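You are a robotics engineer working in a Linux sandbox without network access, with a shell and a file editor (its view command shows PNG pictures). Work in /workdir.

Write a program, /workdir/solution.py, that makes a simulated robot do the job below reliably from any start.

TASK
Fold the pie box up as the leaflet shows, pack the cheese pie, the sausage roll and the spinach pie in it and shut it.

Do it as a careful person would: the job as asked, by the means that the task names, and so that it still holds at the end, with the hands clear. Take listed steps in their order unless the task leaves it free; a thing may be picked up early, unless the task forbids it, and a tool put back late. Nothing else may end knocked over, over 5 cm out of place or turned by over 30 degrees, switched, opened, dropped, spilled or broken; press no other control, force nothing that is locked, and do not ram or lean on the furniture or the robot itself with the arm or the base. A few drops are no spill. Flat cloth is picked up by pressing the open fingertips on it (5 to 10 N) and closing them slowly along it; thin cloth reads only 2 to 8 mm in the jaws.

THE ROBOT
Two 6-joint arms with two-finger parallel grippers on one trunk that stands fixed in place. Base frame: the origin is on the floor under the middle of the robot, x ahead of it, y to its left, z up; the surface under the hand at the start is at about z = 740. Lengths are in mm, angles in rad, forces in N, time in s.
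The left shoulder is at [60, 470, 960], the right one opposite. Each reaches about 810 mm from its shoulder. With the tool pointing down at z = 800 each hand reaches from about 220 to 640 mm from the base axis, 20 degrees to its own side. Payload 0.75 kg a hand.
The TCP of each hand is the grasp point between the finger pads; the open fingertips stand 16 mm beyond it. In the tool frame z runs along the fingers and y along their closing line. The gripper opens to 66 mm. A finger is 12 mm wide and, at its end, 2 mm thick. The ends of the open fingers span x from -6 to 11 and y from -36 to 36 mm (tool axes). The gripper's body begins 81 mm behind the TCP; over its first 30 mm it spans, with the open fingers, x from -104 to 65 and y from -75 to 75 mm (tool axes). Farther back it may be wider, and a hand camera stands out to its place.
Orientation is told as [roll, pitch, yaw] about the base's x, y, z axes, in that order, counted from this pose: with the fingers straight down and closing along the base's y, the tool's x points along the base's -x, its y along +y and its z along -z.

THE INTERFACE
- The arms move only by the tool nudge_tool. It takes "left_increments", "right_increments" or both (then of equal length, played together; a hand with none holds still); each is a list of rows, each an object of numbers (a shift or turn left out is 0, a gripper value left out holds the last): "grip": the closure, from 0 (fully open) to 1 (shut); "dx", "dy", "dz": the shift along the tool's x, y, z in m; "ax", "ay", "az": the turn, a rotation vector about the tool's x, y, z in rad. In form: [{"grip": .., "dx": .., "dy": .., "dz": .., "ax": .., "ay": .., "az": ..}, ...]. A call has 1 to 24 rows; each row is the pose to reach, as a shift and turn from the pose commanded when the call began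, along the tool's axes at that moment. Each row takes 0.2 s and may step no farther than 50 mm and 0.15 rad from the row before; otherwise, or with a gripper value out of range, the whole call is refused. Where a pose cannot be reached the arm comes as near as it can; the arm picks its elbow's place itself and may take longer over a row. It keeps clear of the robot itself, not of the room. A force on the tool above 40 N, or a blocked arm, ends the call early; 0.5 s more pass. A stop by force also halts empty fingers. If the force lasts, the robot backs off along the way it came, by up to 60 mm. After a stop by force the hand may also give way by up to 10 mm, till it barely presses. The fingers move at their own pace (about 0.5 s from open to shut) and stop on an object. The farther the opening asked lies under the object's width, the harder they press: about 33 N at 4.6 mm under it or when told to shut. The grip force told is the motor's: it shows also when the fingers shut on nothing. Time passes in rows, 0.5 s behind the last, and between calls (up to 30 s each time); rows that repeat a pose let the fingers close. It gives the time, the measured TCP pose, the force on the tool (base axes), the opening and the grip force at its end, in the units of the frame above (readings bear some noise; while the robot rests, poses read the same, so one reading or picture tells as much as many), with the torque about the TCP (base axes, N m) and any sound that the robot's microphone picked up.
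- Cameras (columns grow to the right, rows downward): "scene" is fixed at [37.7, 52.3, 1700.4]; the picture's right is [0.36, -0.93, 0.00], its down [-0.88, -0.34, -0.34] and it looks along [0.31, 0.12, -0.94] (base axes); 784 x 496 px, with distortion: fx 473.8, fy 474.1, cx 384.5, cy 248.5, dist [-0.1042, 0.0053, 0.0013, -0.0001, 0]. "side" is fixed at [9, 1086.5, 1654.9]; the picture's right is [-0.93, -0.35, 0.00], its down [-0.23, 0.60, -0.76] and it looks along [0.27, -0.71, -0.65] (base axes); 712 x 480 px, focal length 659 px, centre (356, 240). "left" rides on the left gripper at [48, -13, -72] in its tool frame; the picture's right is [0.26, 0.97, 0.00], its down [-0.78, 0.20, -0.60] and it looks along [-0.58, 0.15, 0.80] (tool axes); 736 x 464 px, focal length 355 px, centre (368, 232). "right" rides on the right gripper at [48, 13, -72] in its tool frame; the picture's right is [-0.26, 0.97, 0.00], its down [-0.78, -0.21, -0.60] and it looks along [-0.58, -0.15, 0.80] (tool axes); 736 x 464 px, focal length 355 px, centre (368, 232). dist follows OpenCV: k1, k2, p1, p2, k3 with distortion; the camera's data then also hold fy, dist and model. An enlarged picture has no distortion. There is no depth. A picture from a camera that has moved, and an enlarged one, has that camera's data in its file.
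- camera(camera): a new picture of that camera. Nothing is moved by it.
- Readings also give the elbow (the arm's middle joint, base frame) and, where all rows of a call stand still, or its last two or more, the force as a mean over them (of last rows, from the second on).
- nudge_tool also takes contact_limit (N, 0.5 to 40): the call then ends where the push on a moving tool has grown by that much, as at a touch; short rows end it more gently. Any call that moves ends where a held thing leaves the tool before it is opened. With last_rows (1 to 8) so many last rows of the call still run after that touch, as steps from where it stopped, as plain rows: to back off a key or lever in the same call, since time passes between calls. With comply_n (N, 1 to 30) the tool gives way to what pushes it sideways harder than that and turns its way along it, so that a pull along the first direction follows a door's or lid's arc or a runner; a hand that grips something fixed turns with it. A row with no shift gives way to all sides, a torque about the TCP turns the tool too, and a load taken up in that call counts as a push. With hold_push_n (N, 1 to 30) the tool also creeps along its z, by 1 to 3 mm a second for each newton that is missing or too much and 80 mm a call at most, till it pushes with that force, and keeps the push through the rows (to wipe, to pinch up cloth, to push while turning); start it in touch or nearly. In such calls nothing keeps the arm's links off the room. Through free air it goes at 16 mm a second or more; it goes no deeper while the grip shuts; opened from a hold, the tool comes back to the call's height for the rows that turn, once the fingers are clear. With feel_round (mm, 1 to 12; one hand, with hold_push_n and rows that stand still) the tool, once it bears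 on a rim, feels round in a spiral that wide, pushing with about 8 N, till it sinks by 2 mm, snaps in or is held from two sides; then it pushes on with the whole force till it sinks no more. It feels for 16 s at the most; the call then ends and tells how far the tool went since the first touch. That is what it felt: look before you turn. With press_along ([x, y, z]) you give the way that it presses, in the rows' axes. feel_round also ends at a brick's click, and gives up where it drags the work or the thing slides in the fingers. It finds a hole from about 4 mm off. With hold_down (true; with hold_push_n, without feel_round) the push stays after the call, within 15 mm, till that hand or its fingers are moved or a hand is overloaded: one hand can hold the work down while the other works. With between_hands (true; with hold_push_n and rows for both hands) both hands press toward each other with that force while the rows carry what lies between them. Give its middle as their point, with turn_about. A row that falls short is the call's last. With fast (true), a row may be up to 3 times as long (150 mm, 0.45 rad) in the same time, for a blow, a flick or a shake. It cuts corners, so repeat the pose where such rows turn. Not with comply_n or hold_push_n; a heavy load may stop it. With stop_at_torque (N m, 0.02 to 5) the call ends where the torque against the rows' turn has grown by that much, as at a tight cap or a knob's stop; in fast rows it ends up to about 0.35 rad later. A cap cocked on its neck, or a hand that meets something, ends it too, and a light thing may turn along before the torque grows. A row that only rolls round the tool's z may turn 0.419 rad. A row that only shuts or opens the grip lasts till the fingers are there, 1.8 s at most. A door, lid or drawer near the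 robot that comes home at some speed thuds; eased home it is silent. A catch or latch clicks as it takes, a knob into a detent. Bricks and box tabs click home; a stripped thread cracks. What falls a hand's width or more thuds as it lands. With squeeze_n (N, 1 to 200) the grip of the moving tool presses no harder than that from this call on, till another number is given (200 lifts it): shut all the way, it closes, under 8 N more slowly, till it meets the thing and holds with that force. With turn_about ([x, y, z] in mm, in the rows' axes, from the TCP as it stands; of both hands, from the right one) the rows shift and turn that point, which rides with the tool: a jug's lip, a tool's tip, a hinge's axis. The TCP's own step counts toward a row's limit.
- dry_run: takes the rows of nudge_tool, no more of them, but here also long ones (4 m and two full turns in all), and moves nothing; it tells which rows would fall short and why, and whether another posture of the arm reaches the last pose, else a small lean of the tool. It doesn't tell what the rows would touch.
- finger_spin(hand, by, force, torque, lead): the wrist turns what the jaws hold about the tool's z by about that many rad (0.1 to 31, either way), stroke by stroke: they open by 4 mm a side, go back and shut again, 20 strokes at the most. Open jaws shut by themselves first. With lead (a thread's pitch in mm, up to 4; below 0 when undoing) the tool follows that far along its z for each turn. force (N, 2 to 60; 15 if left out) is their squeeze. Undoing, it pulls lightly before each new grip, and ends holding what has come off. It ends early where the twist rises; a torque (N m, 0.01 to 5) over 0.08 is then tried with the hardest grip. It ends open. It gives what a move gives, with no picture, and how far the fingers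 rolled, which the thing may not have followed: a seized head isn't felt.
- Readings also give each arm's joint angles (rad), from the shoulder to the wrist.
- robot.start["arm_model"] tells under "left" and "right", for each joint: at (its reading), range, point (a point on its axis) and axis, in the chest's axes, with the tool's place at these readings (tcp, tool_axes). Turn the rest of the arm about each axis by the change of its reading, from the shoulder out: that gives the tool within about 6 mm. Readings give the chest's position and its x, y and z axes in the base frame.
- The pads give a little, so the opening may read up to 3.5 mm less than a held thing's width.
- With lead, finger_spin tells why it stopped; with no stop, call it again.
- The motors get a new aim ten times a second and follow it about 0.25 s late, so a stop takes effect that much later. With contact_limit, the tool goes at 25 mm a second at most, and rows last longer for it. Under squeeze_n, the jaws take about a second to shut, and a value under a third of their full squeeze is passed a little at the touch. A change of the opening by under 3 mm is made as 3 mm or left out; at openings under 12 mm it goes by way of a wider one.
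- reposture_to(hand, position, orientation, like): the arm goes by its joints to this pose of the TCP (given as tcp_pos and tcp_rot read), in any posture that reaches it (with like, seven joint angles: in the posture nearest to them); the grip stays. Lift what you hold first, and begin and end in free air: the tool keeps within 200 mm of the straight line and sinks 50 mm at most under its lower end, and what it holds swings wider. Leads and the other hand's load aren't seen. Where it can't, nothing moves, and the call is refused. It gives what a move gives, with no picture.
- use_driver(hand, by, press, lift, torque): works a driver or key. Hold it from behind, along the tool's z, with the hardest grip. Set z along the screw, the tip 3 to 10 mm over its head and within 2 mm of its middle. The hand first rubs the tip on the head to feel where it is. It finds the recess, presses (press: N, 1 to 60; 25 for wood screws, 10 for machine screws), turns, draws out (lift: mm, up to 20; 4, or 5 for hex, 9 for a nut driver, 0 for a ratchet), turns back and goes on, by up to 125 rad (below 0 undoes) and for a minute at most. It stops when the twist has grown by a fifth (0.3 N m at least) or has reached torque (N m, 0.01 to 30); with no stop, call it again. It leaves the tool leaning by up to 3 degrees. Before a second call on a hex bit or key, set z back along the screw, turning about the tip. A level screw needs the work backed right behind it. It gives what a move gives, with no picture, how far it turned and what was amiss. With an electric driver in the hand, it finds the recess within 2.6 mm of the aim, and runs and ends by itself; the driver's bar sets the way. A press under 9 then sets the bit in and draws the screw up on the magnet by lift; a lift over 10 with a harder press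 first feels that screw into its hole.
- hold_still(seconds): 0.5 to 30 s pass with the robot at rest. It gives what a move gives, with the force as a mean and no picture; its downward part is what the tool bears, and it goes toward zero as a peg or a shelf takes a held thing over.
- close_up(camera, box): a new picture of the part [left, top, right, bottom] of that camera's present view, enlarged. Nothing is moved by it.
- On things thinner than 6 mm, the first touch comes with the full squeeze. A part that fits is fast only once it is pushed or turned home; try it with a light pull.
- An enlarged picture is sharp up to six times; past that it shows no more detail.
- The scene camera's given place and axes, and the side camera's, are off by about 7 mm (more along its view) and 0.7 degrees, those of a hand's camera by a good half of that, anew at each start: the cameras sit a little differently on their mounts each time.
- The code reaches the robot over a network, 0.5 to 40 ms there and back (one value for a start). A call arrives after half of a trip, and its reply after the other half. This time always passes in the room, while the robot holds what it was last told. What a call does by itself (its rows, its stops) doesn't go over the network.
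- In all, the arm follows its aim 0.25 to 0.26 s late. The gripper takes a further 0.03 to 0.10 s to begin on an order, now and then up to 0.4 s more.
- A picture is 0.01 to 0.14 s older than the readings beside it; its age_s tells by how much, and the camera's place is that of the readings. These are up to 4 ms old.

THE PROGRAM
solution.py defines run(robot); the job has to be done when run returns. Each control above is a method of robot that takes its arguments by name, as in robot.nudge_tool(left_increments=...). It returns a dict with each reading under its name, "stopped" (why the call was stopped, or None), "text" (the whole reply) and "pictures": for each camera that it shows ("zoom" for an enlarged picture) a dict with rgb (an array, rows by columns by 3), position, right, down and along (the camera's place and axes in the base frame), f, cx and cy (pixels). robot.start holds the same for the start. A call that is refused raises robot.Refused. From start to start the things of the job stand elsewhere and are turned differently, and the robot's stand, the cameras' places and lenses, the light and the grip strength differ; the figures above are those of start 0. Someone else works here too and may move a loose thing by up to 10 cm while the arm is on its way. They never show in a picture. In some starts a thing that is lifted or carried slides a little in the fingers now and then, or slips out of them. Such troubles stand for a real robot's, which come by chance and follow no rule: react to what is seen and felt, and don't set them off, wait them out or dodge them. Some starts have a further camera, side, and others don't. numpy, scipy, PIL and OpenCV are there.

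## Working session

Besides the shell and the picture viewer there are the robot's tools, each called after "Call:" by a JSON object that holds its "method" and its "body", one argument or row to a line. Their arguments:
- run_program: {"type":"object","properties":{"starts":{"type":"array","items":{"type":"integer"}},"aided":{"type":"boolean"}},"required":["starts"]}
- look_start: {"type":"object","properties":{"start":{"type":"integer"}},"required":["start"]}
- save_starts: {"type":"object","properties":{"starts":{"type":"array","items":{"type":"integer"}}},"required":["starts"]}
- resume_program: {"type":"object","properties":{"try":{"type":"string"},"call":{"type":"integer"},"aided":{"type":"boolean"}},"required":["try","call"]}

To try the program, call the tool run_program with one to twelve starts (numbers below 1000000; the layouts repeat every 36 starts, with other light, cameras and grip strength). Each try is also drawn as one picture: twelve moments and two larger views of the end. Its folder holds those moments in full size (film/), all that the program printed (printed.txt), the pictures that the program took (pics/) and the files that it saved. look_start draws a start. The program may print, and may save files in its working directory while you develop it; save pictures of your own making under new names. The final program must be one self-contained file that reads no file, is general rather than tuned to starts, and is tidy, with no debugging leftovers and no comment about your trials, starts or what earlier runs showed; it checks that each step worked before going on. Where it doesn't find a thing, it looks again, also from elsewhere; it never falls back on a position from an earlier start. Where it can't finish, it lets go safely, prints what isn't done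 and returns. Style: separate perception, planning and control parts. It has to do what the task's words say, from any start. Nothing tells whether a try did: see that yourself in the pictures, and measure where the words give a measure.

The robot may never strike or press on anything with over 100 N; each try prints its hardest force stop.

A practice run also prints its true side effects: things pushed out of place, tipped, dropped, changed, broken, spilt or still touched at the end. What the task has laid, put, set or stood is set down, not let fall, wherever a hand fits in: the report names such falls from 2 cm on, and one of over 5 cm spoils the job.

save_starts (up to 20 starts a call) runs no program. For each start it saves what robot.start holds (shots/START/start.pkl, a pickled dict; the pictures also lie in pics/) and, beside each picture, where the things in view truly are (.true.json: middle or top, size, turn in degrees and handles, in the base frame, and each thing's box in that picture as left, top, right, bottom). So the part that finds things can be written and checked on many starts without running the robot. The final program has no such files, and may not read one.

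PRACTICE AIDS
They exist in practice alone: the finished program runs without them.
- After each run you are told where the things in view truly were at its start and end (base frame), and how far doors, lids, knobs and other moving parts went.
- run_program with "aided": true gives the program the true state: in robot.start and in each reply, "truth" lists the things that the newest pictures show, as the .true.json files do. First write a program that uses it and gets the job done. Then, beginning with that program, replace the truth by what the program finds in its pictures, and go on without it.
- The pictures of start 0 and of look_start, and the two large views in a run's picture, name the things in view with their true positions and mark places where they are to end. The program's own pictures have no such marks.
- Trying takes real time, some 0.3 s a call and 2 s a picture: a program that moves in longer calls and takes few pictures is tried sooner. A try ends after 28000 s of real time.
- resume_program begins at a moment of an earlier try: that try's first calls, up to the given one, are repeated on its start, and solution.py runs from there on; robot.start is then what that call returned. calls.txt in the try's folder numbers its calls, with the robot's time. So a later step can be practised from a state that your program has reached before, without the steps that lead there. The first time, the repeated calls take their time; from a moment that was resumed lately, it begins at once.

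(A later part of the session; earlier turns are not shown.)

```bash
cd /workdir && wc -l src/*.py && cat src/a_geo.py src/b_box.py
```

```text
   142 src/a_geo.py
    88 src/b_box.py
   131 src/c_arm.py
   128 src/d_space.py
   161 src/e_motion.py
   309 src/f_see.py
    67 src/g2_eyes.py
   172 src/g_find.py
   299 src/h_moves.py
   231 src/i_plan.py
   143 src/j_hands.py
   508 src/k_job.py
  2379 total
from collections import Counter
from copy import copy
from functools import lru_cache, partial
from itertools import product

import cv2
import numpy as np
from scipy.ndimage import map_coordinates
from scipy.optimize import least_squares
from scipy.sparse.csgraph import dijkstra
from scipy.spatial.transform import Rotation

rad, deg = np.radians, np.degrees

TABLE = 740.0
UP = np.array([0.0, 0.0, 1.0])
HANDS = ("left", "right")
FINGERS_DOWN = np.diag([-1.0, 1.0, -1.0])


def vec(*values):
    return np.array(values, float)


def norm(v):
    return float(np.linalg.norm(v))


def unit(v):
    return np.asarray(v, float) / norm(v)


def cross_matrix(v):
    return np.array([[0.0, -v[2], v[1]], [v[2], 0.0, -v[0]], [-v[1], v[0], 0.0]])


def turn(v):
    """The rotation matrix of a rotation vector."""
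    return cv2.Rodrigues(np.asarray(v, float))[0]


def turn_vector(R):
    return Rotation.from_matrix(R).as_rotvec()


def nearest_rotation(M):
    U, _, V = np.linalg.svd(M)
    return U @ V


def wrap(angle):
    return (angle + np.pi) % (2 * np.pi) - np.pi


class Pose:
    """A rigid frame: rotation R and place p."""

    def __init__(self, p=(0, 0, 0), R=None):
        self.p = np.array(p, float)
        self.R = np.eye(3) if R is None else R

    def __call__(self, points):
        return np.asarray(points, float) @ self.R.T + self.p

    def __matmul__(self, other):
        return Pose(self(other.p), self.R @ other.R)

    def __add__(self, shift):
        return Pose(self.p + shift, self.R)

    def inverse(self):
        return Pose(-self.R.T @ self.p, self.R.T)

    def toward(self, other, share):
        w = turn_vector(other.R @ self.R.T)
        return Pose(self.p + share * (other.p - self.p), turn(share * w) @ self.R)

    def gap(self, other):
        return norm(other.p - self.p), norm(turn_vector(other.R @ self.R.T))


def small_pose(x):
    return Pose(x[:3], turn(x[3:]))


def on_table(x, y, yaw):
    return Pose((x, y, TABLE), turn((0, 0, yaw)))



class Solid:
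    """A convex solid: its bounding planes (outward normals and offsets) and points along its edges."""

    PLANES = 12

    def __init__(self, normals, offsets, points):
        index = np.minimum(np.arange(self.PLANES), len(offsets) - 1)
        lengths = np.linalg.norm(np.array(normals, float), axis=1)
        self.normals, self.offsets = (np.array(normals) / lengths[:, None])[index], (offsets / lengths)[index]
        self.points = np.array(points, float)

    def placed(self, pose):
        solid = copy(self)
        solid.normals = self.normals @ pose.R.T
        solid.offsets, solid.points = self.offsets + solid.normals @ pose.p, pose(self.points)
        return solid


def frustum(lower, upper, spacing=20):
    """The solid between two level rectangles, each given as (x0, x1, y0, y1, z)."""
    slope = (np.array(upper[:4], float) - lower[:4]) / (upper[4] - lower[4])
    normals, offsets = [-UP, UP], [-lower[4], upper[4]]
    for i, (axis, sign) in enumerate(((0, -1), (0, 1), (1, -1), (1, 1))):
        normals.append(sign * (np.eye(3)[axis] - slope[i] * UP))
        offsets.append(sign * (lower[i] - slope[i] * lower[4]))
    ends = [np.array([(x0, y0, z), (x1, y0, z), (x1, y1, z), (x0, y1, z)], float) for x0, x1, y0, y1, z in (lower, upper)]
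    edges = [(a, b) for end in ends for a, b in zip(end, np.roll(end, 1, 0))] + list(zip(*ends))
    points = [np.linspace(a, b, 2 + int(norm(b - a) / spacing)) for a, b in edges]
    return Solid(normals, offsets, np.unique(np.vstack(points), axis=0))


def block(x0, x1, y0, y1, z0, z1, spacing=20):
    return frustum((x0, x1, y0, y1, z0), (x0, x1, y0, y1, z1), spacing)


class Solids:
    """Named solids, stacked so that all their distances from others are found at once."""

    def __init__(self, solids):
        self.names = list(solids)
        self.normals = np.vstack([s.normals for s in solids.values()]).astype(np.float32)
        self.offsets = np.concatenate([s.offsets for s in solids.values()]).astype(np.float32)
        self.points = np.vstack([s.points for s in solids.values()]).astype(np.float32)
        self.starts = np.cumsum([0] + [len(s.points) for s in solids.values()])[:-1]

    def reach(self, other):
        outside = (self.normals @ other.points.T - self.offsets[:, None]).reshape(len(self.names), Solid.PLANES, -1)
        return np.minimum.reduceat(outside.max(1), other.starts, axis=1)

    def gaps(self, other):
        """The distance of each solid here from each solid there, on the low side; below zero where they overlap."""
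        return np.minimum(self.reach(other), other.reach(self).T)


class Panel:
    """One panel of the blank: its outline on the flat blank and the crease by which it hangs on its parent.

    On the blank, u runs along the box's long side to its right and v toward the lid.
    """

    def __init__(self, parent, outward, hinge, outline):
        self.parent, self.hinge = parent, hinge
        self.outward = vec(*outward, 0)
        self.axis = np.cross(self.outward, UP)
        self.pivot = self.outward * hinge + UP
        corners = np.array(outline, float)
        if cv2.contourArea(corners.astype(np.float32), oriented=True) < 0:
            corners = corners[::-1]
        self.corners = np.c_[corners, np.ones(len(corners))]
        rim, normals = [], []
        for a, b in zip(self.corners, np.roll(self.corners, -1, 0)):
            count = max(1, round(norm(b - a) / 4))
            rim += [a + (b - a) * (i + 0.5) / count for i in range(count)]
            normals += [np.cross(unit(b - a), UP)] * count
        self.rim, self.normals = np.array(rim), np.array(normals)
        hull = cv2.approxPolyDP(cv2.convexHull(corners.astype(np.float32)), 2.0, True)[:, 0].astype(float)
        sides = [np.cross(unit(np.r_[b - a, 0]), UP) for a, b in zip(hull, np.roll(hull, -1, 0))]
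        self.solid = Solid([UP, -UP] + sides, [2, 0] + [n[:2] @ a for n, a in zip(sides, hull)], self.rim[::2])

    def folded(self, angle):
        R = turn(self.axis * angle)
        return Pose(self.pivot - R @ self.pivot, R)


def mirrored(half):
    return half + [(-u, v) for u, v in half[::-1]]


def blank_panels():
    ear = [(88.5, 60.2), (139, 60.3), (143, 64.8), (143, 105), (118, 119), (88.5, 121)]
    wing = [(83, 124.3), (91.7, 125.8), (101.3, 130), (111.7, 137.6), (120, 146.3), (128, 156.3), (138.1, 172),
            (138.1, 212.4), (83, 232)]
    notch = [(4, -112.3), (8.7, -116.2), (11, -122.7)]
    panels = {
        "floor": Panel(None, (0, 1), 0, mirrored([(90.7, -58.5), (90.7, 58.5)])),
        "front": Panel("floor", (0, -1), 58.5, mirrored(notch + [(88.5, -122.7), (88.5, -58.5)])),
        "back": Panel("floor", (0, 1), 58.5, mirrored([(88.5, 58.5), (88.5, 122.7)])),
        "lid": Panel("back", (0, 1), 122.7, mirrored([(83, 122.7), (83, 236.5)])),
        "tuck": Panel("lid", (0, 1), 236.5, mirrored([(78.6, 236.5), (78.6, 273), (76.4, 282.5), (71, 289.2),
                                                     (65, 293.3), (56.5, 294.8)])),
    }
    for name, s in SIDES.items():
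        def add(part, parent, hinge, outline):
            panels[name + " " + part] = Panel(parent, (s, 0), hinge, [(s * u, v) for u, v in outline])

        add("front ear", "front", 88.5, [(u, -v) for u, v in ear])
        add("back ear", "back", 88.5, ear)
        add("outer", "floor", 90.7, [(90.7, -59.4), (154.8, -59.4), (154.8, 59.4), (90.7, 59.4)])
        add("top", name + " outer", 154.8, [(154.8, -56.3), (159.6, -56.3), (159.6, 56.3), (154.8, 56.3)])
        tab = [(222.3, 53.3), (222.3, 43), (224, 41), (224, 21), (222.3, 19)]
        add("inner", name + " top", 159.6, [(159.6, 56.3)] + tab + [(u, -v) for u, v in tab[::-1]] + [(159.6, -56.3)])
        add("wing", "lid", 83, wing)
    return panels


SIDES = {"left": -1, "right": 1}
PANELS = blank_panels()


class Box:
    """The state of the box: where its floor lies and how far each crease is folded, in degrees."""

    def __init__(self, pose, angles=None):
        self.pose = pose
        self.angles = {**dict.fromkeys(PANELS, 0.0), **(angles or {})}

    @property
    def yaw(self):
        return np.arctan2(self.pose.R[1, 0], self.pose.R[0, 0])

    def but(self, angles):
        return Box(self.pose, {**self.angles, **angles})

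    def frames(self):
        """For each panel, the pose that takes points of the flat blank to where they are now."""
        frames = {None: self.pose}
        for name, panel in PANELS.items():
            frames[name] = frames[panel.parent] @ panel.folded(rad(self.angles[name]))
        del frames[None]
        return frames
```

```bash
cd /workdir && cat src/h_moves.py src/k_job.py
```

```text
class Stroke:
    """A path for one hand in the frame of the box. make turns a key into a tool pose and an opening of the jaws.

    The first leg holds only the start; each further leg leads on to the next key in short steps.
    """

    def __init__(self, hand, make, keys, over=False, stride=10.0):
        self.hand, self.over = hand, over
        keys = np.array(keys, float).reshape(len(keys), -1)
        self.legs = [[make(*keys[0])]]
        for a, b in zip(keys, keys[1:]):
            (start, was), (end, width) = make(*a), make(*b)
            shift, angle = start.gap(end)
            count = 1 + int(max(shift / stride, angle / 0.09, abs(width - was) / 12))
            self.legs.append([make(*(a + (b - a) * (i + 1) / count)) for i in range(count)])
        self.keys = [leg[-1] for leg in self.legs]
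        self.start, self.end = self.keys[0][0], self.keys[-1][0]


def fingertip(y):
    return TIP + vec(0, y, 0)


def own_frames(angles):
    return Box(Pose(), angles).frames()


def beside(side, finger=-1, frame=Pose()):
    """Makes poses from keys (u, v, z, lean, tilt, heading, opening) told for the right side; mirrored for the left.

    The point is that of one fingertip, or with finger 0 the middle between them.
    """
    s = SIDES[side]

    def make(u, v, z, lean, tilt, heading, width):
        if s < 0:
            lean, heading = 180 - lean, 180 - heading
        tip = fingertip(finger * s * width / 2)
        return frame @ tool_pose(vec(s * u, v, z), lean, tilt, lean - 90 - heading, tip), width

    return make


def pinching(hand, grasp, back, width):
    """Brings the open jaws along their own line to a grasp."""
    return Stroke(hand, lambda distance: (grasp @ Pose((0, 0, -distance)), width), [back, 0], stride=15)


def across_card(u, v, pointing, up):
    """A grasp of the flat blank by its faces, the fingers pointing to that azimuth and the tool's y up or down."""
    z, y = vec(np.cos(rad(pointing)), np.sin(rad(pointing)), 0), up * UP
    R = np.stack([np.cross(y, z), y, z], 1)
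    return Pose(vec(u, v, 1) - R @ TIP, R)


WALLS = {"back": 1, "front": -1}
EAR_LENGTH = 54.5


def pinning(wall):
    """Sets the right hand's shut fingers on a wall's right ear."""
    def make(z):
        return tool_pose(vec(122, WALLS[wall] * 88, z), 0, 32, 0 if wall == "back" else 180), 0

    return Stroke("right", make, [30, 3], stride=14)


def prying(wall):
    """Sets a fingertip of the left hand on the table just off the end of a wall's left ear."""
    def make(z):
        return tool_pose(vec(-153, WALLS[wall] * 85, z), 180, 7, 0, fingertip(OPEN / 2)), OPEN

    return Stroke("left", make, [25, 1], stride=12)


def by_the_ear(wall, angle, ear_angle):
    """The tool that holds a wall's left ear."""
    ear = "left %s ear" % wall
    grasp = across_card(-114, 87, -27, -1) if wall == "back" else across_card(-116, -94, 23, 1)
    return own_frames({wall: angle, ear: ear_angle})[ear] @ grasp + 2 * UP


def room_under(wall, angles):
    """How much lower than on the flat blank a finger can pass under a wall's ear."""
    return np.clip(20 * np.sin(rad(angles[wall])), 0, 14)


def ear_is_up(wall, angles):
    return EAR_LENGTH * np.sin(rad(angles["left %s ear" % wall])) + room_under(wall, angles) > 14


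def wall_raising(wall, angles):
    """Slips a finger under a wall's left ear, shuts the jaws at the fourth key and rolls the wall upright."""
    s, now = WALLS[wall], angles[wall]
    R = by_the_ear(wall, 0, 45 - 0.38 * now).R
    frame = own_frames({wall: now})[wall] @ Pose(-room_under(wall, angles) * UP)

    def make(share, u, z, angle, ear_angle, width):
        under = frame @ Pose(vec(u, s * (87 - 0.4 * (u + 117)), z) - R @ fingertip(s * 22), R)
        return under.toward(by_the_ear(wall, angle, ear_angle), share), width

    first = now + 2, 42 - 0.38 * now
    keys = [(0, u, z, *first, 44) for u, z in ((-165, 30), (-160, 7), (-118, 7))]
    keys += [(1, -118, 7, *pair, 0) for pair in (first, (45 + now / 2, 25 - now / 4), (90, 0))]
    return Stroke("left", make, keys, over=True)


def wall_creasing(wall):
    """Rolls the held wall far past upright, so that it stands once it springs back."""
    top = (160, -31) if wall == "back" else (146, -27)
    return Stroke("left", lambda *angles: (by_the_ear(wall, *angles), 0), [(90, 0), (135, -22), top, (106, -3)], over=True)


def front_grip(angle=90, lean=23):
    return pinching("left", own_frames({"front": angle})["front"] @ across_card(-35, -100.5, 90 - lean, -1), 45, 40)


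def side_grip(side, lean=24, height=32):
    return pinching(side, beside(side)(88.3, 4, height, -90, lean, -90, 0)[0], 75, 26)


PIVOTS = {"right": vec(-140, 0, 0), "left": vec(91, 0, 0)}


def tipped(side, angle):
    """The box with that side lifted by the angle; a side wall that still lies flat stays on the table."""
    R = turn((0, -SIDES[side] * rad(angle), 0))
    return Pose(PIVOTS[side] - R @ PIVOTS[side], R)


def back_ear_folding(side, angles):
    """One finger sweeps the back ear in, below the lid's wing. The back wall gives way unless it is locked already."""
    s, ear = SIDES[side], side + " back ear"
    first, last = ((-22, 52, -100, 30), (-28, 50, -100, 30)) if s > 0 else ((-10, 50, -90, 30), (-10, 55, -110, 30))

    def behind(angle, out, up, gap, back=angles["back"]):
        return tuple(own_frames({"back": back, ear: angle})[ear]((s * (88.5 + out), 58.5 + up, 1 - gap)) * (s, 1, 1))

    farthest = behind(157, 43, 25, 3, 66) if s > 0 else behind(150, 42, 32, 3)
    keys = [behind(0, 85, 60, 26) + first, behind(0, 42, 35, 24) + first, behind(0, 42, 34, 3) + first,
            behind(35, 42, 33, 3) + first, behind(70, 42, 32, 3) + first, behind(110, 42, 31, 3) + last,
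            farthest + last, (80, 8, 62) + last, (125, -15, 85, -15 if s > 0 else 0, 46, -95, 0)]
    return Stroke(side, beside(side), keys)


def front_ear_folding(side):
    keys = [(140, -82, 85, 0, 42), (130, -80, 28, 0, 42), (126, -38, 28, 0, 42), (103, -19, 28, 0, 44),
            (75, -18, 28, 5, 46), (54, -35, 30, 15, 48), (78, -18, 50, 5, 42), (130, -25, 80, 0, 42)]
    return Stroke(side, beside(side), [key + (-95, 0) if side == "right" else key[:3] + (12, 38, -90, 0) for key in keys])


def side_raising(side):
    """The open jaws go round the side wall's end like a fork, and the lower finger lifts it upright."""
    leans = (10, 8, 0, -12, -22) if side == "right" else (0, 0, -5, -10, -15)

    def under(radius, angle):
        c, s = np.cos(rad(angle)), np.sin(rad(angle))
        return 90.7 + radius * c + 2 * s, -25 if side == "right" else -25 - angle / 6, radius * s - 1

    keys = [(250, -25, -18, leans[0], 62), (185, -25, -24, leans[0], 62), under(85, 5) + (leans[1], 60),
            under(66, 30) + (leans[2], 54), under(56, 60) + (leans[3], 46), under(54, 89) + (leans[4], 40)]
    keys += [under(*polar) + (leans[3], 46) for polar in ((56, 60), (80, 40), (150, 38), (170, 45))]
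    return Stroke(side, beside(side), [key + (90, OPEN) for key in keys])


def back_squaring(angles):
    """Takes the folded right back ear from above and draws the back wall upright by it."""
    ear = "right back ear"
    grasp = own_frames({"back": 90, ear: 90})[ear].inverse() @ beside("right")(88.5, 20, 32, -90, 31, -90, 0)[0]

    def make(back, angle, ear_angle, width):
        return own_frames({"back": angle, ear: ear_angle})[ear] @ grasp @ Pose((0, 0, -back)), width

    now = angles["back"], angles[ear]
    return Stroke("left", make, [(50, *now, 30), (0, *now, 30), (0, *now, 0), (0, 93, 89, 0)], stride=6)


def side_rolling(side, angles):
    """One finger pushes the side wall upright, rolls its inner half over the ears and ends with the jaws round it.

    A wall that has been rolled before is curled, or stands doubled already, and is met accordingly.
    """
    if side == "right":
        turns = (0, 29, -106), (-10, 32, -97), (-30, 33, -90), (-50, 30, -90), (-70, 26, -90), (-82, 23, -90)
    else:
        turns = (-15, 17, -109), (-22, 19, -101), (-40, 20, -92), (-60, 18, -90), (-80, 16, -90), (-90, 15, -90)
    slope = rad(np.clip(angles[side + " outer"], 38, 50))
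    end, height = 90.7 + 133 * np.cos(slope), 133 * np.sin(slope)
    inward = [(42, -8, 70, 3, 56), (50, -2, 42, 4, 45), (60, 0, 22, 5, 34)]
    if angles[side + " top"] < 30:
        keys = [(end + 19, -18, height - 24, 0, 50), (160, -18, height / 2 + 27, 0, 50), (125, -18, 84, 0, 50),
                (92, -15, 95, 1, 55), (52, -12, 96, 2, 56)] + inward
    elif angles[side + " outer"] < 75:
        keys = [(135, -15, 95, 0, 40), (112, -15, 64, 0, 45), (85, -14, 69, 1, 52), (58, -12, 71, 2, 56)] + inward
    else:
        keys = [(68, 2, 90, 5, 36)]
    return Stroke(side, beside(side), [(u, v, z, *turns[i], width) for u, v, z, i, width in keys + [(68, 2, 13, 5, 26)]])


def side_locking(side, height):
    return beside(side)(87, 4, height, -90, 23 if side == "right" else 15, -90, 0)[0]


class Berth:
    """Where a pastry goes in the box, how the tool leans to the front and sideways, and how far off its middle it is held."""

    def __init__(self, u, v, lean, sideways, ahead=0):
        self.u, self.v, self.lean, self.sideways, self.ahead = u, v, lean, sideways, ahead


BERTHS = {"cheese pie": Berth(-50, 22, 22, 18), "spinach pie": Berth(52, 26, 22, -18), "sausage roll": Berth(1, -5, 14, 0, 9)}


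def leaning(point, lean, sideways):
    R = turn((0, rad(sideways), 0)) @ tool_pose(vec(0, 0, 0), -90, lean, -90).R
    return Pose(point - R @ TIP, R)


def picking(hand, name, height):
    """Comes down on a pastry, in a frame at its middle whose x lies along the closing line."""
    berth = BERTHS[name]

    def make(z):
        return leaning(vec(0, -berth.ahead, height + z), berth.lean - 3, 0.3 * berth.sideways), OPEN

    return Stroke(hand, make, [70, 20, 0], stride=12)


def placing(hand, name):
    berth, width = BERTHS[name], PASTRIES[name].width
    short = min(0, 8 - berth.v)

    def make(out, back, z, sideways):
        return leaning(vec(berth.u * out, berth.v + short * back, z), berth.lean, berth.sideways * sideways), width

    return Stroke(hand, make, [(0.5, 1, 100, 0.5), (0.6, 1, 60, 0.8), (0.85, 0.5, 29, 1), (1, 0, 19, 1)], stride=12)


def upright_lid(angles):
    """The frame in which the lid stands as it would on an upright back wall."""
    return own_frames(angles)["lid"] @ own_frames({"back": 90})["lid"].inverse()


def lid_grip(angles):
    return pinching("right", beside("right", frame=upright_lid(angles))(66, 58.5, 103, 0, 66, 180, 0)[0], 85, 40)


def wing_folding(side, angles):
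    """One finger sweeps the wing round to the front while the other stays behind the lid."""
    path = [(85, -22, 65, 56), (44, -14, 54, 56), (34, 25, 54, 56), (10, 42, 54, 58), (-15, 41, 54, 56),
            (-32, 30, 54, 40), (-37, 20, 54, 23), (-15, 42, 54, 56), (15, 44, 54, 58), (60, 44, 70, 58)]
    keys = [(83 + out, 58.5 - ahead, 65 + up, 0, 62, 180, width) for out, ahead, up, width in path]
    return Stroke(side, beside(side, 1, upright_lid(angles)), keys)


def tuck_folding(angles):
    """Folds the tuck flap only so far that it stays springy enough to hold the lid shut."""
    path = [(-22, 75, 56), (-14, 38, 56), (20, 40, 56), (42, 18, 58), (45, -5, 58), (40, -22, 52), (45, -5, 58),
            (48, 20, 60), (45, 65, 60)]
    keys = [(30, 58.5 - ahead, 179 + up, 0, 15, 0, width) for ahead, up, width in path]
    return Stroke("left", beside("left", -1, upright_lid(angles)), keys)


def tuck_grip(angles):
    return pinching("left", own_frames(angles)["tuck"] @ across_card(-25, 272.5, -90, -1), 60, 40)


def shutting(angles):
    """The jaws straddle the lid's edge, one finger on the lid and one on the tuck flap, and steer the flap inside."""
    hinge, upright = own_frames(angles)["lid"]((-10, 122.7, 1)), beside("left")(0, 0, 0, 0, 0, 180, 0)[0].R

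    def along(angle):
        return vec(0, -np.sin(rad(angle)), np.cos(rad(angle)))

    def on_lid(lid):
        return hinge + 78.8 * along(lid) + along(lid - 90)

    def on_tuck(lid, tuck):
        return hinge + 113.8 * along(lid) + 29 * along(lid + tuck) + along(lid + tuck - 90)

    def make(u, v, z, pitch, width):
        R = turn((rad(pitch), 0, 0)) @ upright
        return Pose(vec(u, v, z) - R @ TIP, R), width

    def key(point, pitch, width, finger):
        return (*make(*point, pitch, width)[0](fingertip(finger * width / 2)), pitch, width)

    def on_both(lid, tuck):
        span = on_lid(lid) - on_tuck(lid, tuck)
        return key(on_lid(lid), deg(np.arctan2(span[2], span[1])), norm(span), -1)

    first = on_tuck(angles["lid"], angles["tuck"])
    keys = [key(point, -5, 60, 1) for point in (first + 30 * UP, first, on_tuck(10, 78), on_tuck(25, 85))]
    keys += [key(on_tuck(42, 92), -5, 56, 1)]
    keys += [on_both(*pair) for pair in ((42, 92), (48, 105), (55, 113), (62, 113), (70, 111))]
    keys += [key(on_lid(lid), pitch, width, -1) for lid, pitch, width in ((71, 14, 52), (76, 5, 62), (84, -4, 62), (93, -8, 62))]
    return Stroke("left", make, keys, stride=6)


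class Hold:
    """A hand's hold on the box: the tool in the box's frame, the box's place on the table and how it is lifted from there."""

    def __init__(self, grasp, flat):
        self.grasp, self.flat, self.lift = grasp, flat, Pose()

    @property
    def lifted(self):
        """The side that is off the table, if any."""
        return None if self.lift.R[2, 2] > 0.999 else "right" if self.lift.R[2, 0] > 0 else "left"

    def note(self, pose):
        """Takes in that the box is seen at this pose, where it has turned or slid in the jaws."""
        tool, flat = self.flat @ self.lift @ self.grasp, pose @ self.lift.inverse()
        self.flat = on_table(*flat.p[:2], Box(flat).yaw)
        self.grasp = (self.flat @ self.lift).inverse() @ tool


def close_to(a, b, mm, degrees):
    shift, angle = a.gap(b)
    return shift < mm and angle < rad(degrees)


class Job:
    """Does the steps in their order. What is seen of the box tells which step is next, so a failed one is done again."""

    TRIES = 4

    def __init__(self, robot):
        self.world = World()
        self.hands = Hands(robot, self.world)
        self.eyes = Eyes(self.hands)
        self.planner = Planner(self.hands.arms, self.world)
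        self.holds, self.tabs = {}, Counter()
        self.surveyed, self.carried = False, None

    @property
    def box(self):
        return self.world.box

    @property
    def angles(self):
        return self.world.box.angles

    @property
    def locked(self):
        """The sides both of whose tabs have been heard to click home."""
        return [side for side in SIDES if self.tabs[side] >= 2]

    def steps(self):
        """Each step's name, whether it is done, how it is done, and how it may have left the creases if it fails."""
        angles = self.angles if self.box else Box(Pose()).angles

        def unsure(*names):
            return [{name: angles[name] for name in names}]
< truncated lines 357-484 >
...s at the creases that were worked on."""
        creases, pose_doubt, pivot = self.creases(), lying(mm, degrees), (0, 0, 0)
        for hold in self.holds.values():
            pose_doubt += vec(0, 0, 1.5, rad(1.2), rad(1.2), 0)
            if hold.lifted:
                pose_doubt[3], pivot = rad(4), PIVOTS[hold.lifted]
            if hold.lifted == "right":
                creases.update({"left top": (6, 3), "left inner": (4, 3)})
        angles, doubts = ({name: pair[i] for name, pair in creases.items()} for i in (0, 1))
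        doubts.update((name, doubt) for guess in expected for name in guess)
        guesses = [Box(self.box.pose, {**angles, **guess}) for guess in expected or [{}]]
        self.world.box = self.perceive(guesses, pose_doubt, doubts, pivot)

    def perceive(self, guesses, pose_doubt, doubts, pivot):
        """Looks for the box where it should be, then around there, then all over the table."""
        fit = self.eyes.box(guesses, pose_doubt, doubts, pivot)
        if fit.agreement < 0.6:
            fit = self.eyes.box(guesses, np.maximum(pose_doubt, lying(60, 20)), doubts, pivot)
        if fit.agreement < 0.6 and not self.holds:
            fit = find_box([self.eyes.table()], fit.prior.angles, doubts)
        if fit.agreement < 0.6:
            raise Trouble("the box is not to be seen as it should be")
        return fit.box

    def confirm(self):
        """Looks again once a hand has arrived, since the box may have been moved meanwhile."""
        before = self.box.pose
        self.look()
        if not close_to(before, self.box.pose, 12, 6):
            raise Trouble("the box has been moved")

    def approach(self, plan):
        """Goes to the start of the stroke that plan makes from the creases' angles, and gives that stroke."""
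        self.hands.enter(plan(self.angles), self.box.pose)
        self.confirm()
        return plan(self.angles)

    def take(self, hand, plan):
        """Pinches the box."""
        stroke = self.approach(plan)
        self.hands.perform(stroke, self.box.pose)
        self.hands.jaws(hand, 0, 2)
        self.note_hold(hand)

    def note_hold(self, hand):
        self.holds[hand] = Hold(self.box.pose.inverse() @ self.hands.pose(hand), self.box.pose)

    def let_go(self, hand, distance=70):
        hold = self.holds.get(hand)
        if hold:
            if hold.lifted:
                self.move_box(hand, [hold.flat @ hold.lift, hold.flat])
            del self.holds[hand]
            self.hands.jaws(hand, 28, 2)
            self.hands.draw_back(hand, distance)

    def move_box(self, hand, poses):
        self.hands.glide(hand, *[pose @ self.holds[hand].grasp for pose in along_way(poses, 14)], rest=1)
        self.world.box = Box(poses[-1], self.angles)

    def stands_for(self, station, flat):
        """Whether a place of the box is near the one chosen for a step and will do for it."""
        goal = self.planner.place(station)
        return close_to(flat, goal, 5, 2) or close_to(flat, goal, 25, 8) and self.planner.suits(station, flat, 3)

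    def shift(self, hand, station):
        """Takes the held box to its place for a step, lifted on the way as it is at the higher end."""
        hold, goal = self.holds[hand], self.planner.place(station)
        self.hands.home(OTHER[hand])
        lift = min(hold.lift, station.lift, key=lambda pose: pose.R[2, 2])
        way = [pose @ lift for pose in self.planner.way(hold.flat, goal, lift)]
        self.move_box(hand, [hold.flat @ hold.lift] + way + [goal @ station.lift])
        hold.flat, hold.lift = goal, station.lift

    def carry(self, hand, station):
        """Shifts the held box until it is seen to stand right for a step."""
        hold = self.holds[hand]
        for _ in range(3):
            if close_to(hold.lift, station.lift, 13, 4.5) and self.stands_for(station, hold.flat):
                return
            self.shift(hand, station)
            self.look(mm=12, degrees=6)
            if not close_to(self.box.pose, hold.flat @ hold.lift, 35, 16):
                raise Trouble("the box has not come along")
            hold.note(self.box.pose)

    def slide(self, station):
        """Slides the flat-sided blank toward its place for a step, a fingertip of each hand on it, till it will do."""
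        for _ in range(7):
            if self.planner.suits(station, self.box.pose, 5) or self.stands_for(station, self.box.pose):
                return
            way = [self.box.pose] + along_way(self.planner.way(self.box.pose, self.planner.place(station)), 12)
            enough = next((i for i, pose in enumerate(way) if self.planner.suits(station, pose, 10)), len(way))
            paths = {hand: self.planner.pad(hand, way[:enough + 4]) for hand in HANDS}
            paths = {hand: path for hand, path in paths.items() if len(path) > min(3, len(way) - 1)}
            if not paths:
                break
            count = min(len(path) for path in paths.values())
            for hand, path in paths.items():
                self.hands.go(hand, self.hands.arms[hand].posture(path[0] + 27 * UP), 0)
            self.confirm()
            self.hands.drag({hand: path[:count] for hand, path in paths.items()})
            self.world.box = Box(way[count - 1], self.angles)
            self.look(mm=25, degrees=12)
        raise Trouble("the blank does not slide to its place")

    def pry_ear(self, wall):
        """The right hand pins the blank while the left hand lifts the wall's left ear off the table."""
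        hands, ear = self.hands, "left %s ear" % wall
        hands.enter(prying(wall), self.box.pose)
        hands.perform(self.approach(lambda angles: pinning(wall)), self.box.pose)
        hands.pin("right", 22)
        for _ in range(3):
            self.look()
            hands.enter(prying(wall), self.box.pose)
            hands.perform(prying(wall), self.box.pose)
            hands.pry("left", self.box.pose((-143, WALLS[wall] * 85, 0)), -self.box.pose.R[:, 0], EAR_LENGTH)
            self.look({ear: 22})
            if ear_is_up(wall, self.angles):
                break
        hands.unload("right", vec(0, -20, 50))
        hands.home("right")
        if not ear_is_up(wall, self.angles):
            raise Trouble("the ear stays flat")

    def raise_wall(self, wall):
        hands, ear = self.hands, "left %s ear" % wall
        self.slide(wall_station(wall, self.angles))
        if not ear_is_up(wall, self.angles):
            self.pry_ear(wall)
        hands.home("right")
        stroke = self.approach(partial(wall_raising, wall))
        hands.perform(stroke, self.box.pose, slice(1, 4))
        hands.jaws("left", 0)
        hands.perform(stroke, self.box.pose, slice(4, None))
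        self.holds["left"] = hold = Hold(stroke.end, self.box.pose)
        self.look({wall: 88, ear: 0})
        if self.angles[wall] < 62:
            raise Trouble("the ear has slipped from the jaws")
        if wall == "back":
            self.shift("left", wall_station("front", self.angles))
        hands.perform(wall_creasing(wall), hold.flat, slice(1, -1))
        hands.wait(10)
        hands.perform(wall_creasing(wall), hold.flat, slice(-1, None))
        del self.holds["left"]
        hands.jaws("left", 28, 3)
        hands.draw_back("left", 50)
        self.world.box = self.box.but({wall: 85, ear: 0})
        hands.home("left")
        self.look({wall: 84, ear: 0}, mm=15, degrees=7)

    def hold_for(self, side):
        """Has the other hand hold the box while a side is folded; gives that hand."""
        hand = OTHER[side]
        if hand not in self.holds:
            self.let_go(side)
            if side == "right":
                self.hands.home("right")
                self.take(hand, lambda angles: front_grip(angles["front"]))
                self.hands.glide(hand, self.box.pose @ front_grip().end, rest=1)
                self.note_hold(hand)
                self.world.box = self.box.but({"front": 90})
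            else:
                self.hands.home("left")
                self.take(hand, lambda angles: side_grip("right"))
        return hand

    def fold_ear(self, side, wall):
        self.carry(self.hold_for(side), ear_station(side, self.angles))
        stroke = back_ear_folding(side, self.angles) if wall == "back" else front_ear_folding(side)
        self.sweep(stroke, -2, 10, {"%s %s ear" % (side, wall): 89})

    def sweep(self, stroke, pause, seconds, expected):
        """Makes a folding stroke, holding the crease at its farthest for a while so that it sets, and looks."""
        self.hands.enter(stroke, self.box.pose)
        self.hands.perform(stroke, self.box.pose, slice(1, pause))
        self.hands.wait(seconds)
        self.hands.perform(stroke, self.box.pose, slice(pause, None))
        self.look(expected)

    def raise_side(self, side):
        self.carry(self.hold_for(side), raising_station(side, self.angles))
        self.sweep(side_raising(side), -4, 10, {side + " outer": 50})

    def square_back(self):
        self.carry(self.hold_for("right"), rolling_station("right", self.angles))
        self.let_go("left", 45)
        self.look({"front": 88})
        self.hands.perform(self.approach(back_squaring), self.box.pose, slice(1, 3))
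        self.hands.jaws("left", 0)
        self.hands.perform(back_squaring(self.angles), self.box.pose, slice(3, None))
        self.hands.jaws("left", 0)
        self.hands.jaws("left", 26, 2)
        self.hands.glide("left", self.hands.meant("left") + 70 * UP)
        self.look({"back": 86})

    def lock_side(self, side):
        """Rolls the side's inner wall over the ears, squeezes it flat and presses its tabs into the floor's slots."""
        hands = self.hands
        self.carry(self.hold_for(side), rolling_station(side, self.angles))
        stroke, clicks = side_rolling(side, self.angles), hands.clicks
        hands.enter(stroke, self.box.pose)
        try:
            hands.perform(stroke, self.box.pose)
            self.double_wall(side)
            for squeeze, push in ((6, 15), (10, 24), (15, 32)):
                if self.tabs[side] + hands.clicks - clicks < 2:
                    hands.jaws(side, 14, 2)
                    hands.glide(side, self.box.pose @ side_locking(side, 40), rest=1)
                    hands.jaws(side, 0, 6, squeeze_n=squeeze)
                    hands.bear(side, -push * UP)
                    hands.ease_off(side, 14)
        finally:
            self.tabs[side] += hands.clicks - clicks
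            hands.ease_off(side, 22 if hands.width(side) < 18 else OPEN)
            hands.draw_back(side, np.clip(TABLE + 115 - hands.meant(side).p[2], 30, 95))
        if side not in self.locked:
            raise Trouble("the tabs did not click home")
        self.look()

    def double_wall(self, side):
        """Squeezes the inner wall against the outer one, low down, since its tabs must scrape over the floor."""
        hands = self.hands
        for height in (14, 8, 8):
            hands.glide(side, self.box.pose @ side_locking(side, height), rest=5, width=0)
            if hands.width(side) < 9:
                return
            hands.jaws(side, 26, 3)
        raise Trouble("the inner wall does not go home")

    def set_at(self, station):
        """Has the left hand slide the made-up box to its place for a step, unless it stands there."""
        for hand in list(self.holds):
            self.let_go(hand)
        if not self.stands_for(station, self.box.pose):
            self.hands.home("right")
            self.take("left", lambda angles: turning_grip())
            self.carry("left", station)
            self.let_go("left")
            self.hands.home("left")
            self.look()

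    def find_pastries(self):
        view = self.eyes.table()
        self.world.tray = find_tray(view) or self.world.tray
        names = [name for name in PASTRIES if name not in self.world.packed]
        self.world.pastries = find_pastries(view, self.box, self.world.leaflet, names)

    def spot(self, hand, name):
        """Where the hand's camera shows a pastry that was last seen close by, or None."""
        pose = self.world.pastries[name]
        view = self.eyes.from_hand(hand, pose(PASTRIES[name].points * (2.5, 2.5, 1)))
        pose, share = fit_pastry(view, self.box, name, pose)
        return pose if share > 0.4 else None

    def pack(self, name):
        hands, hand, world, width = self.hands, "right", self.world, PASTRIES[name].width
        self.set_at(packing_station(self.angles))
        hands.home(*HANDS)
        self.find_pastries()
        if name not in world.pastries:
            raise Trouble("it is not to be seen")
        stroke, frame = self.planner.grasp(hand, name)
        hands.enter(stroke, frame)
        before, now = world.pastries[name], self.spot(hand, name)
        if now is None or not close_to(before, now, 12, 15):
            raise Trouble("it has been moved")
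        frame = now @ before.inverse() @ frame
        del world.pastries[name]
        hands.perform(stroke, frame)
        hands.jaws(hand, OPEN)
        self.carried = stroke, frame
        hands.jaws(hand, 0, 8, squeeze_n=4)
        hands.glide(hand, hands.meant(hand) + 90 * UP, step=20)
        self.feel(hand, width)
        stroke = placing(hand, name)
        hands.enter(stroke, self.box.pose, keep_grip=True)
        self.confirm()
        self.feel(hand, width)
        hands.perform(stroke, self.box.pose, keep_grip=True)
        self.feel(hand, width)
        hands.jaws(hand, hands.width(hand) + 12, 4)
        self.carried = None
        world.packed[name] = Pose((BERTHS[name].u, BERTHS[name].v, 2))
        hands.glide(hand, hands.meant(hand) @ Pose((0, 0, -25)), self.box.pose @ stroke.start, step=15, squeeze_n=200)
        hands.home(hand)
        self.look()

    def feel(self, hand, width):
        if not width - 16 < self.hands.width(hand) < width + 6:
            raise Trouble("it is not in the jaws as it should be")

    def hold_lid(self):
        if "right" not in self.holds:
            self.set_at(lid_station(self.angles))
            self.take("right", lid_grip)

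    def fold_wing(self, side):
        if side == "left":
            self.hold_lid()
        elif "left" not in self.holds:
            self.take("left", tuck_grip)
            self.let_go("right", 80)
        self.sweep(wing_folding(side, self.angles), -3, 8, {side + " wing": 90})

    def fold_tuck(self):
        self.hold_lid()
        self.sweep(tuck_folding(self.angles), -3, 0.5, {"tuck": 62})

    def shut(self):
        hands = self.hands
        self.set_at(lid_station(self.angles))
        hands.home("right")
        hands.perform(self.approach(shutting), self.box.pose)
        hands.wait(10)
        hands.glide("left", hands.meant("left") + 60 * UP, step=10)
        self.world.box = self.box.but({"lid": 90, "tuck": 88})
        hands.home("left")
        hands.wait(10)
        self.look({"lid": 90, "tuck": 88})


def run(robot):
    Job(robot).run()
```

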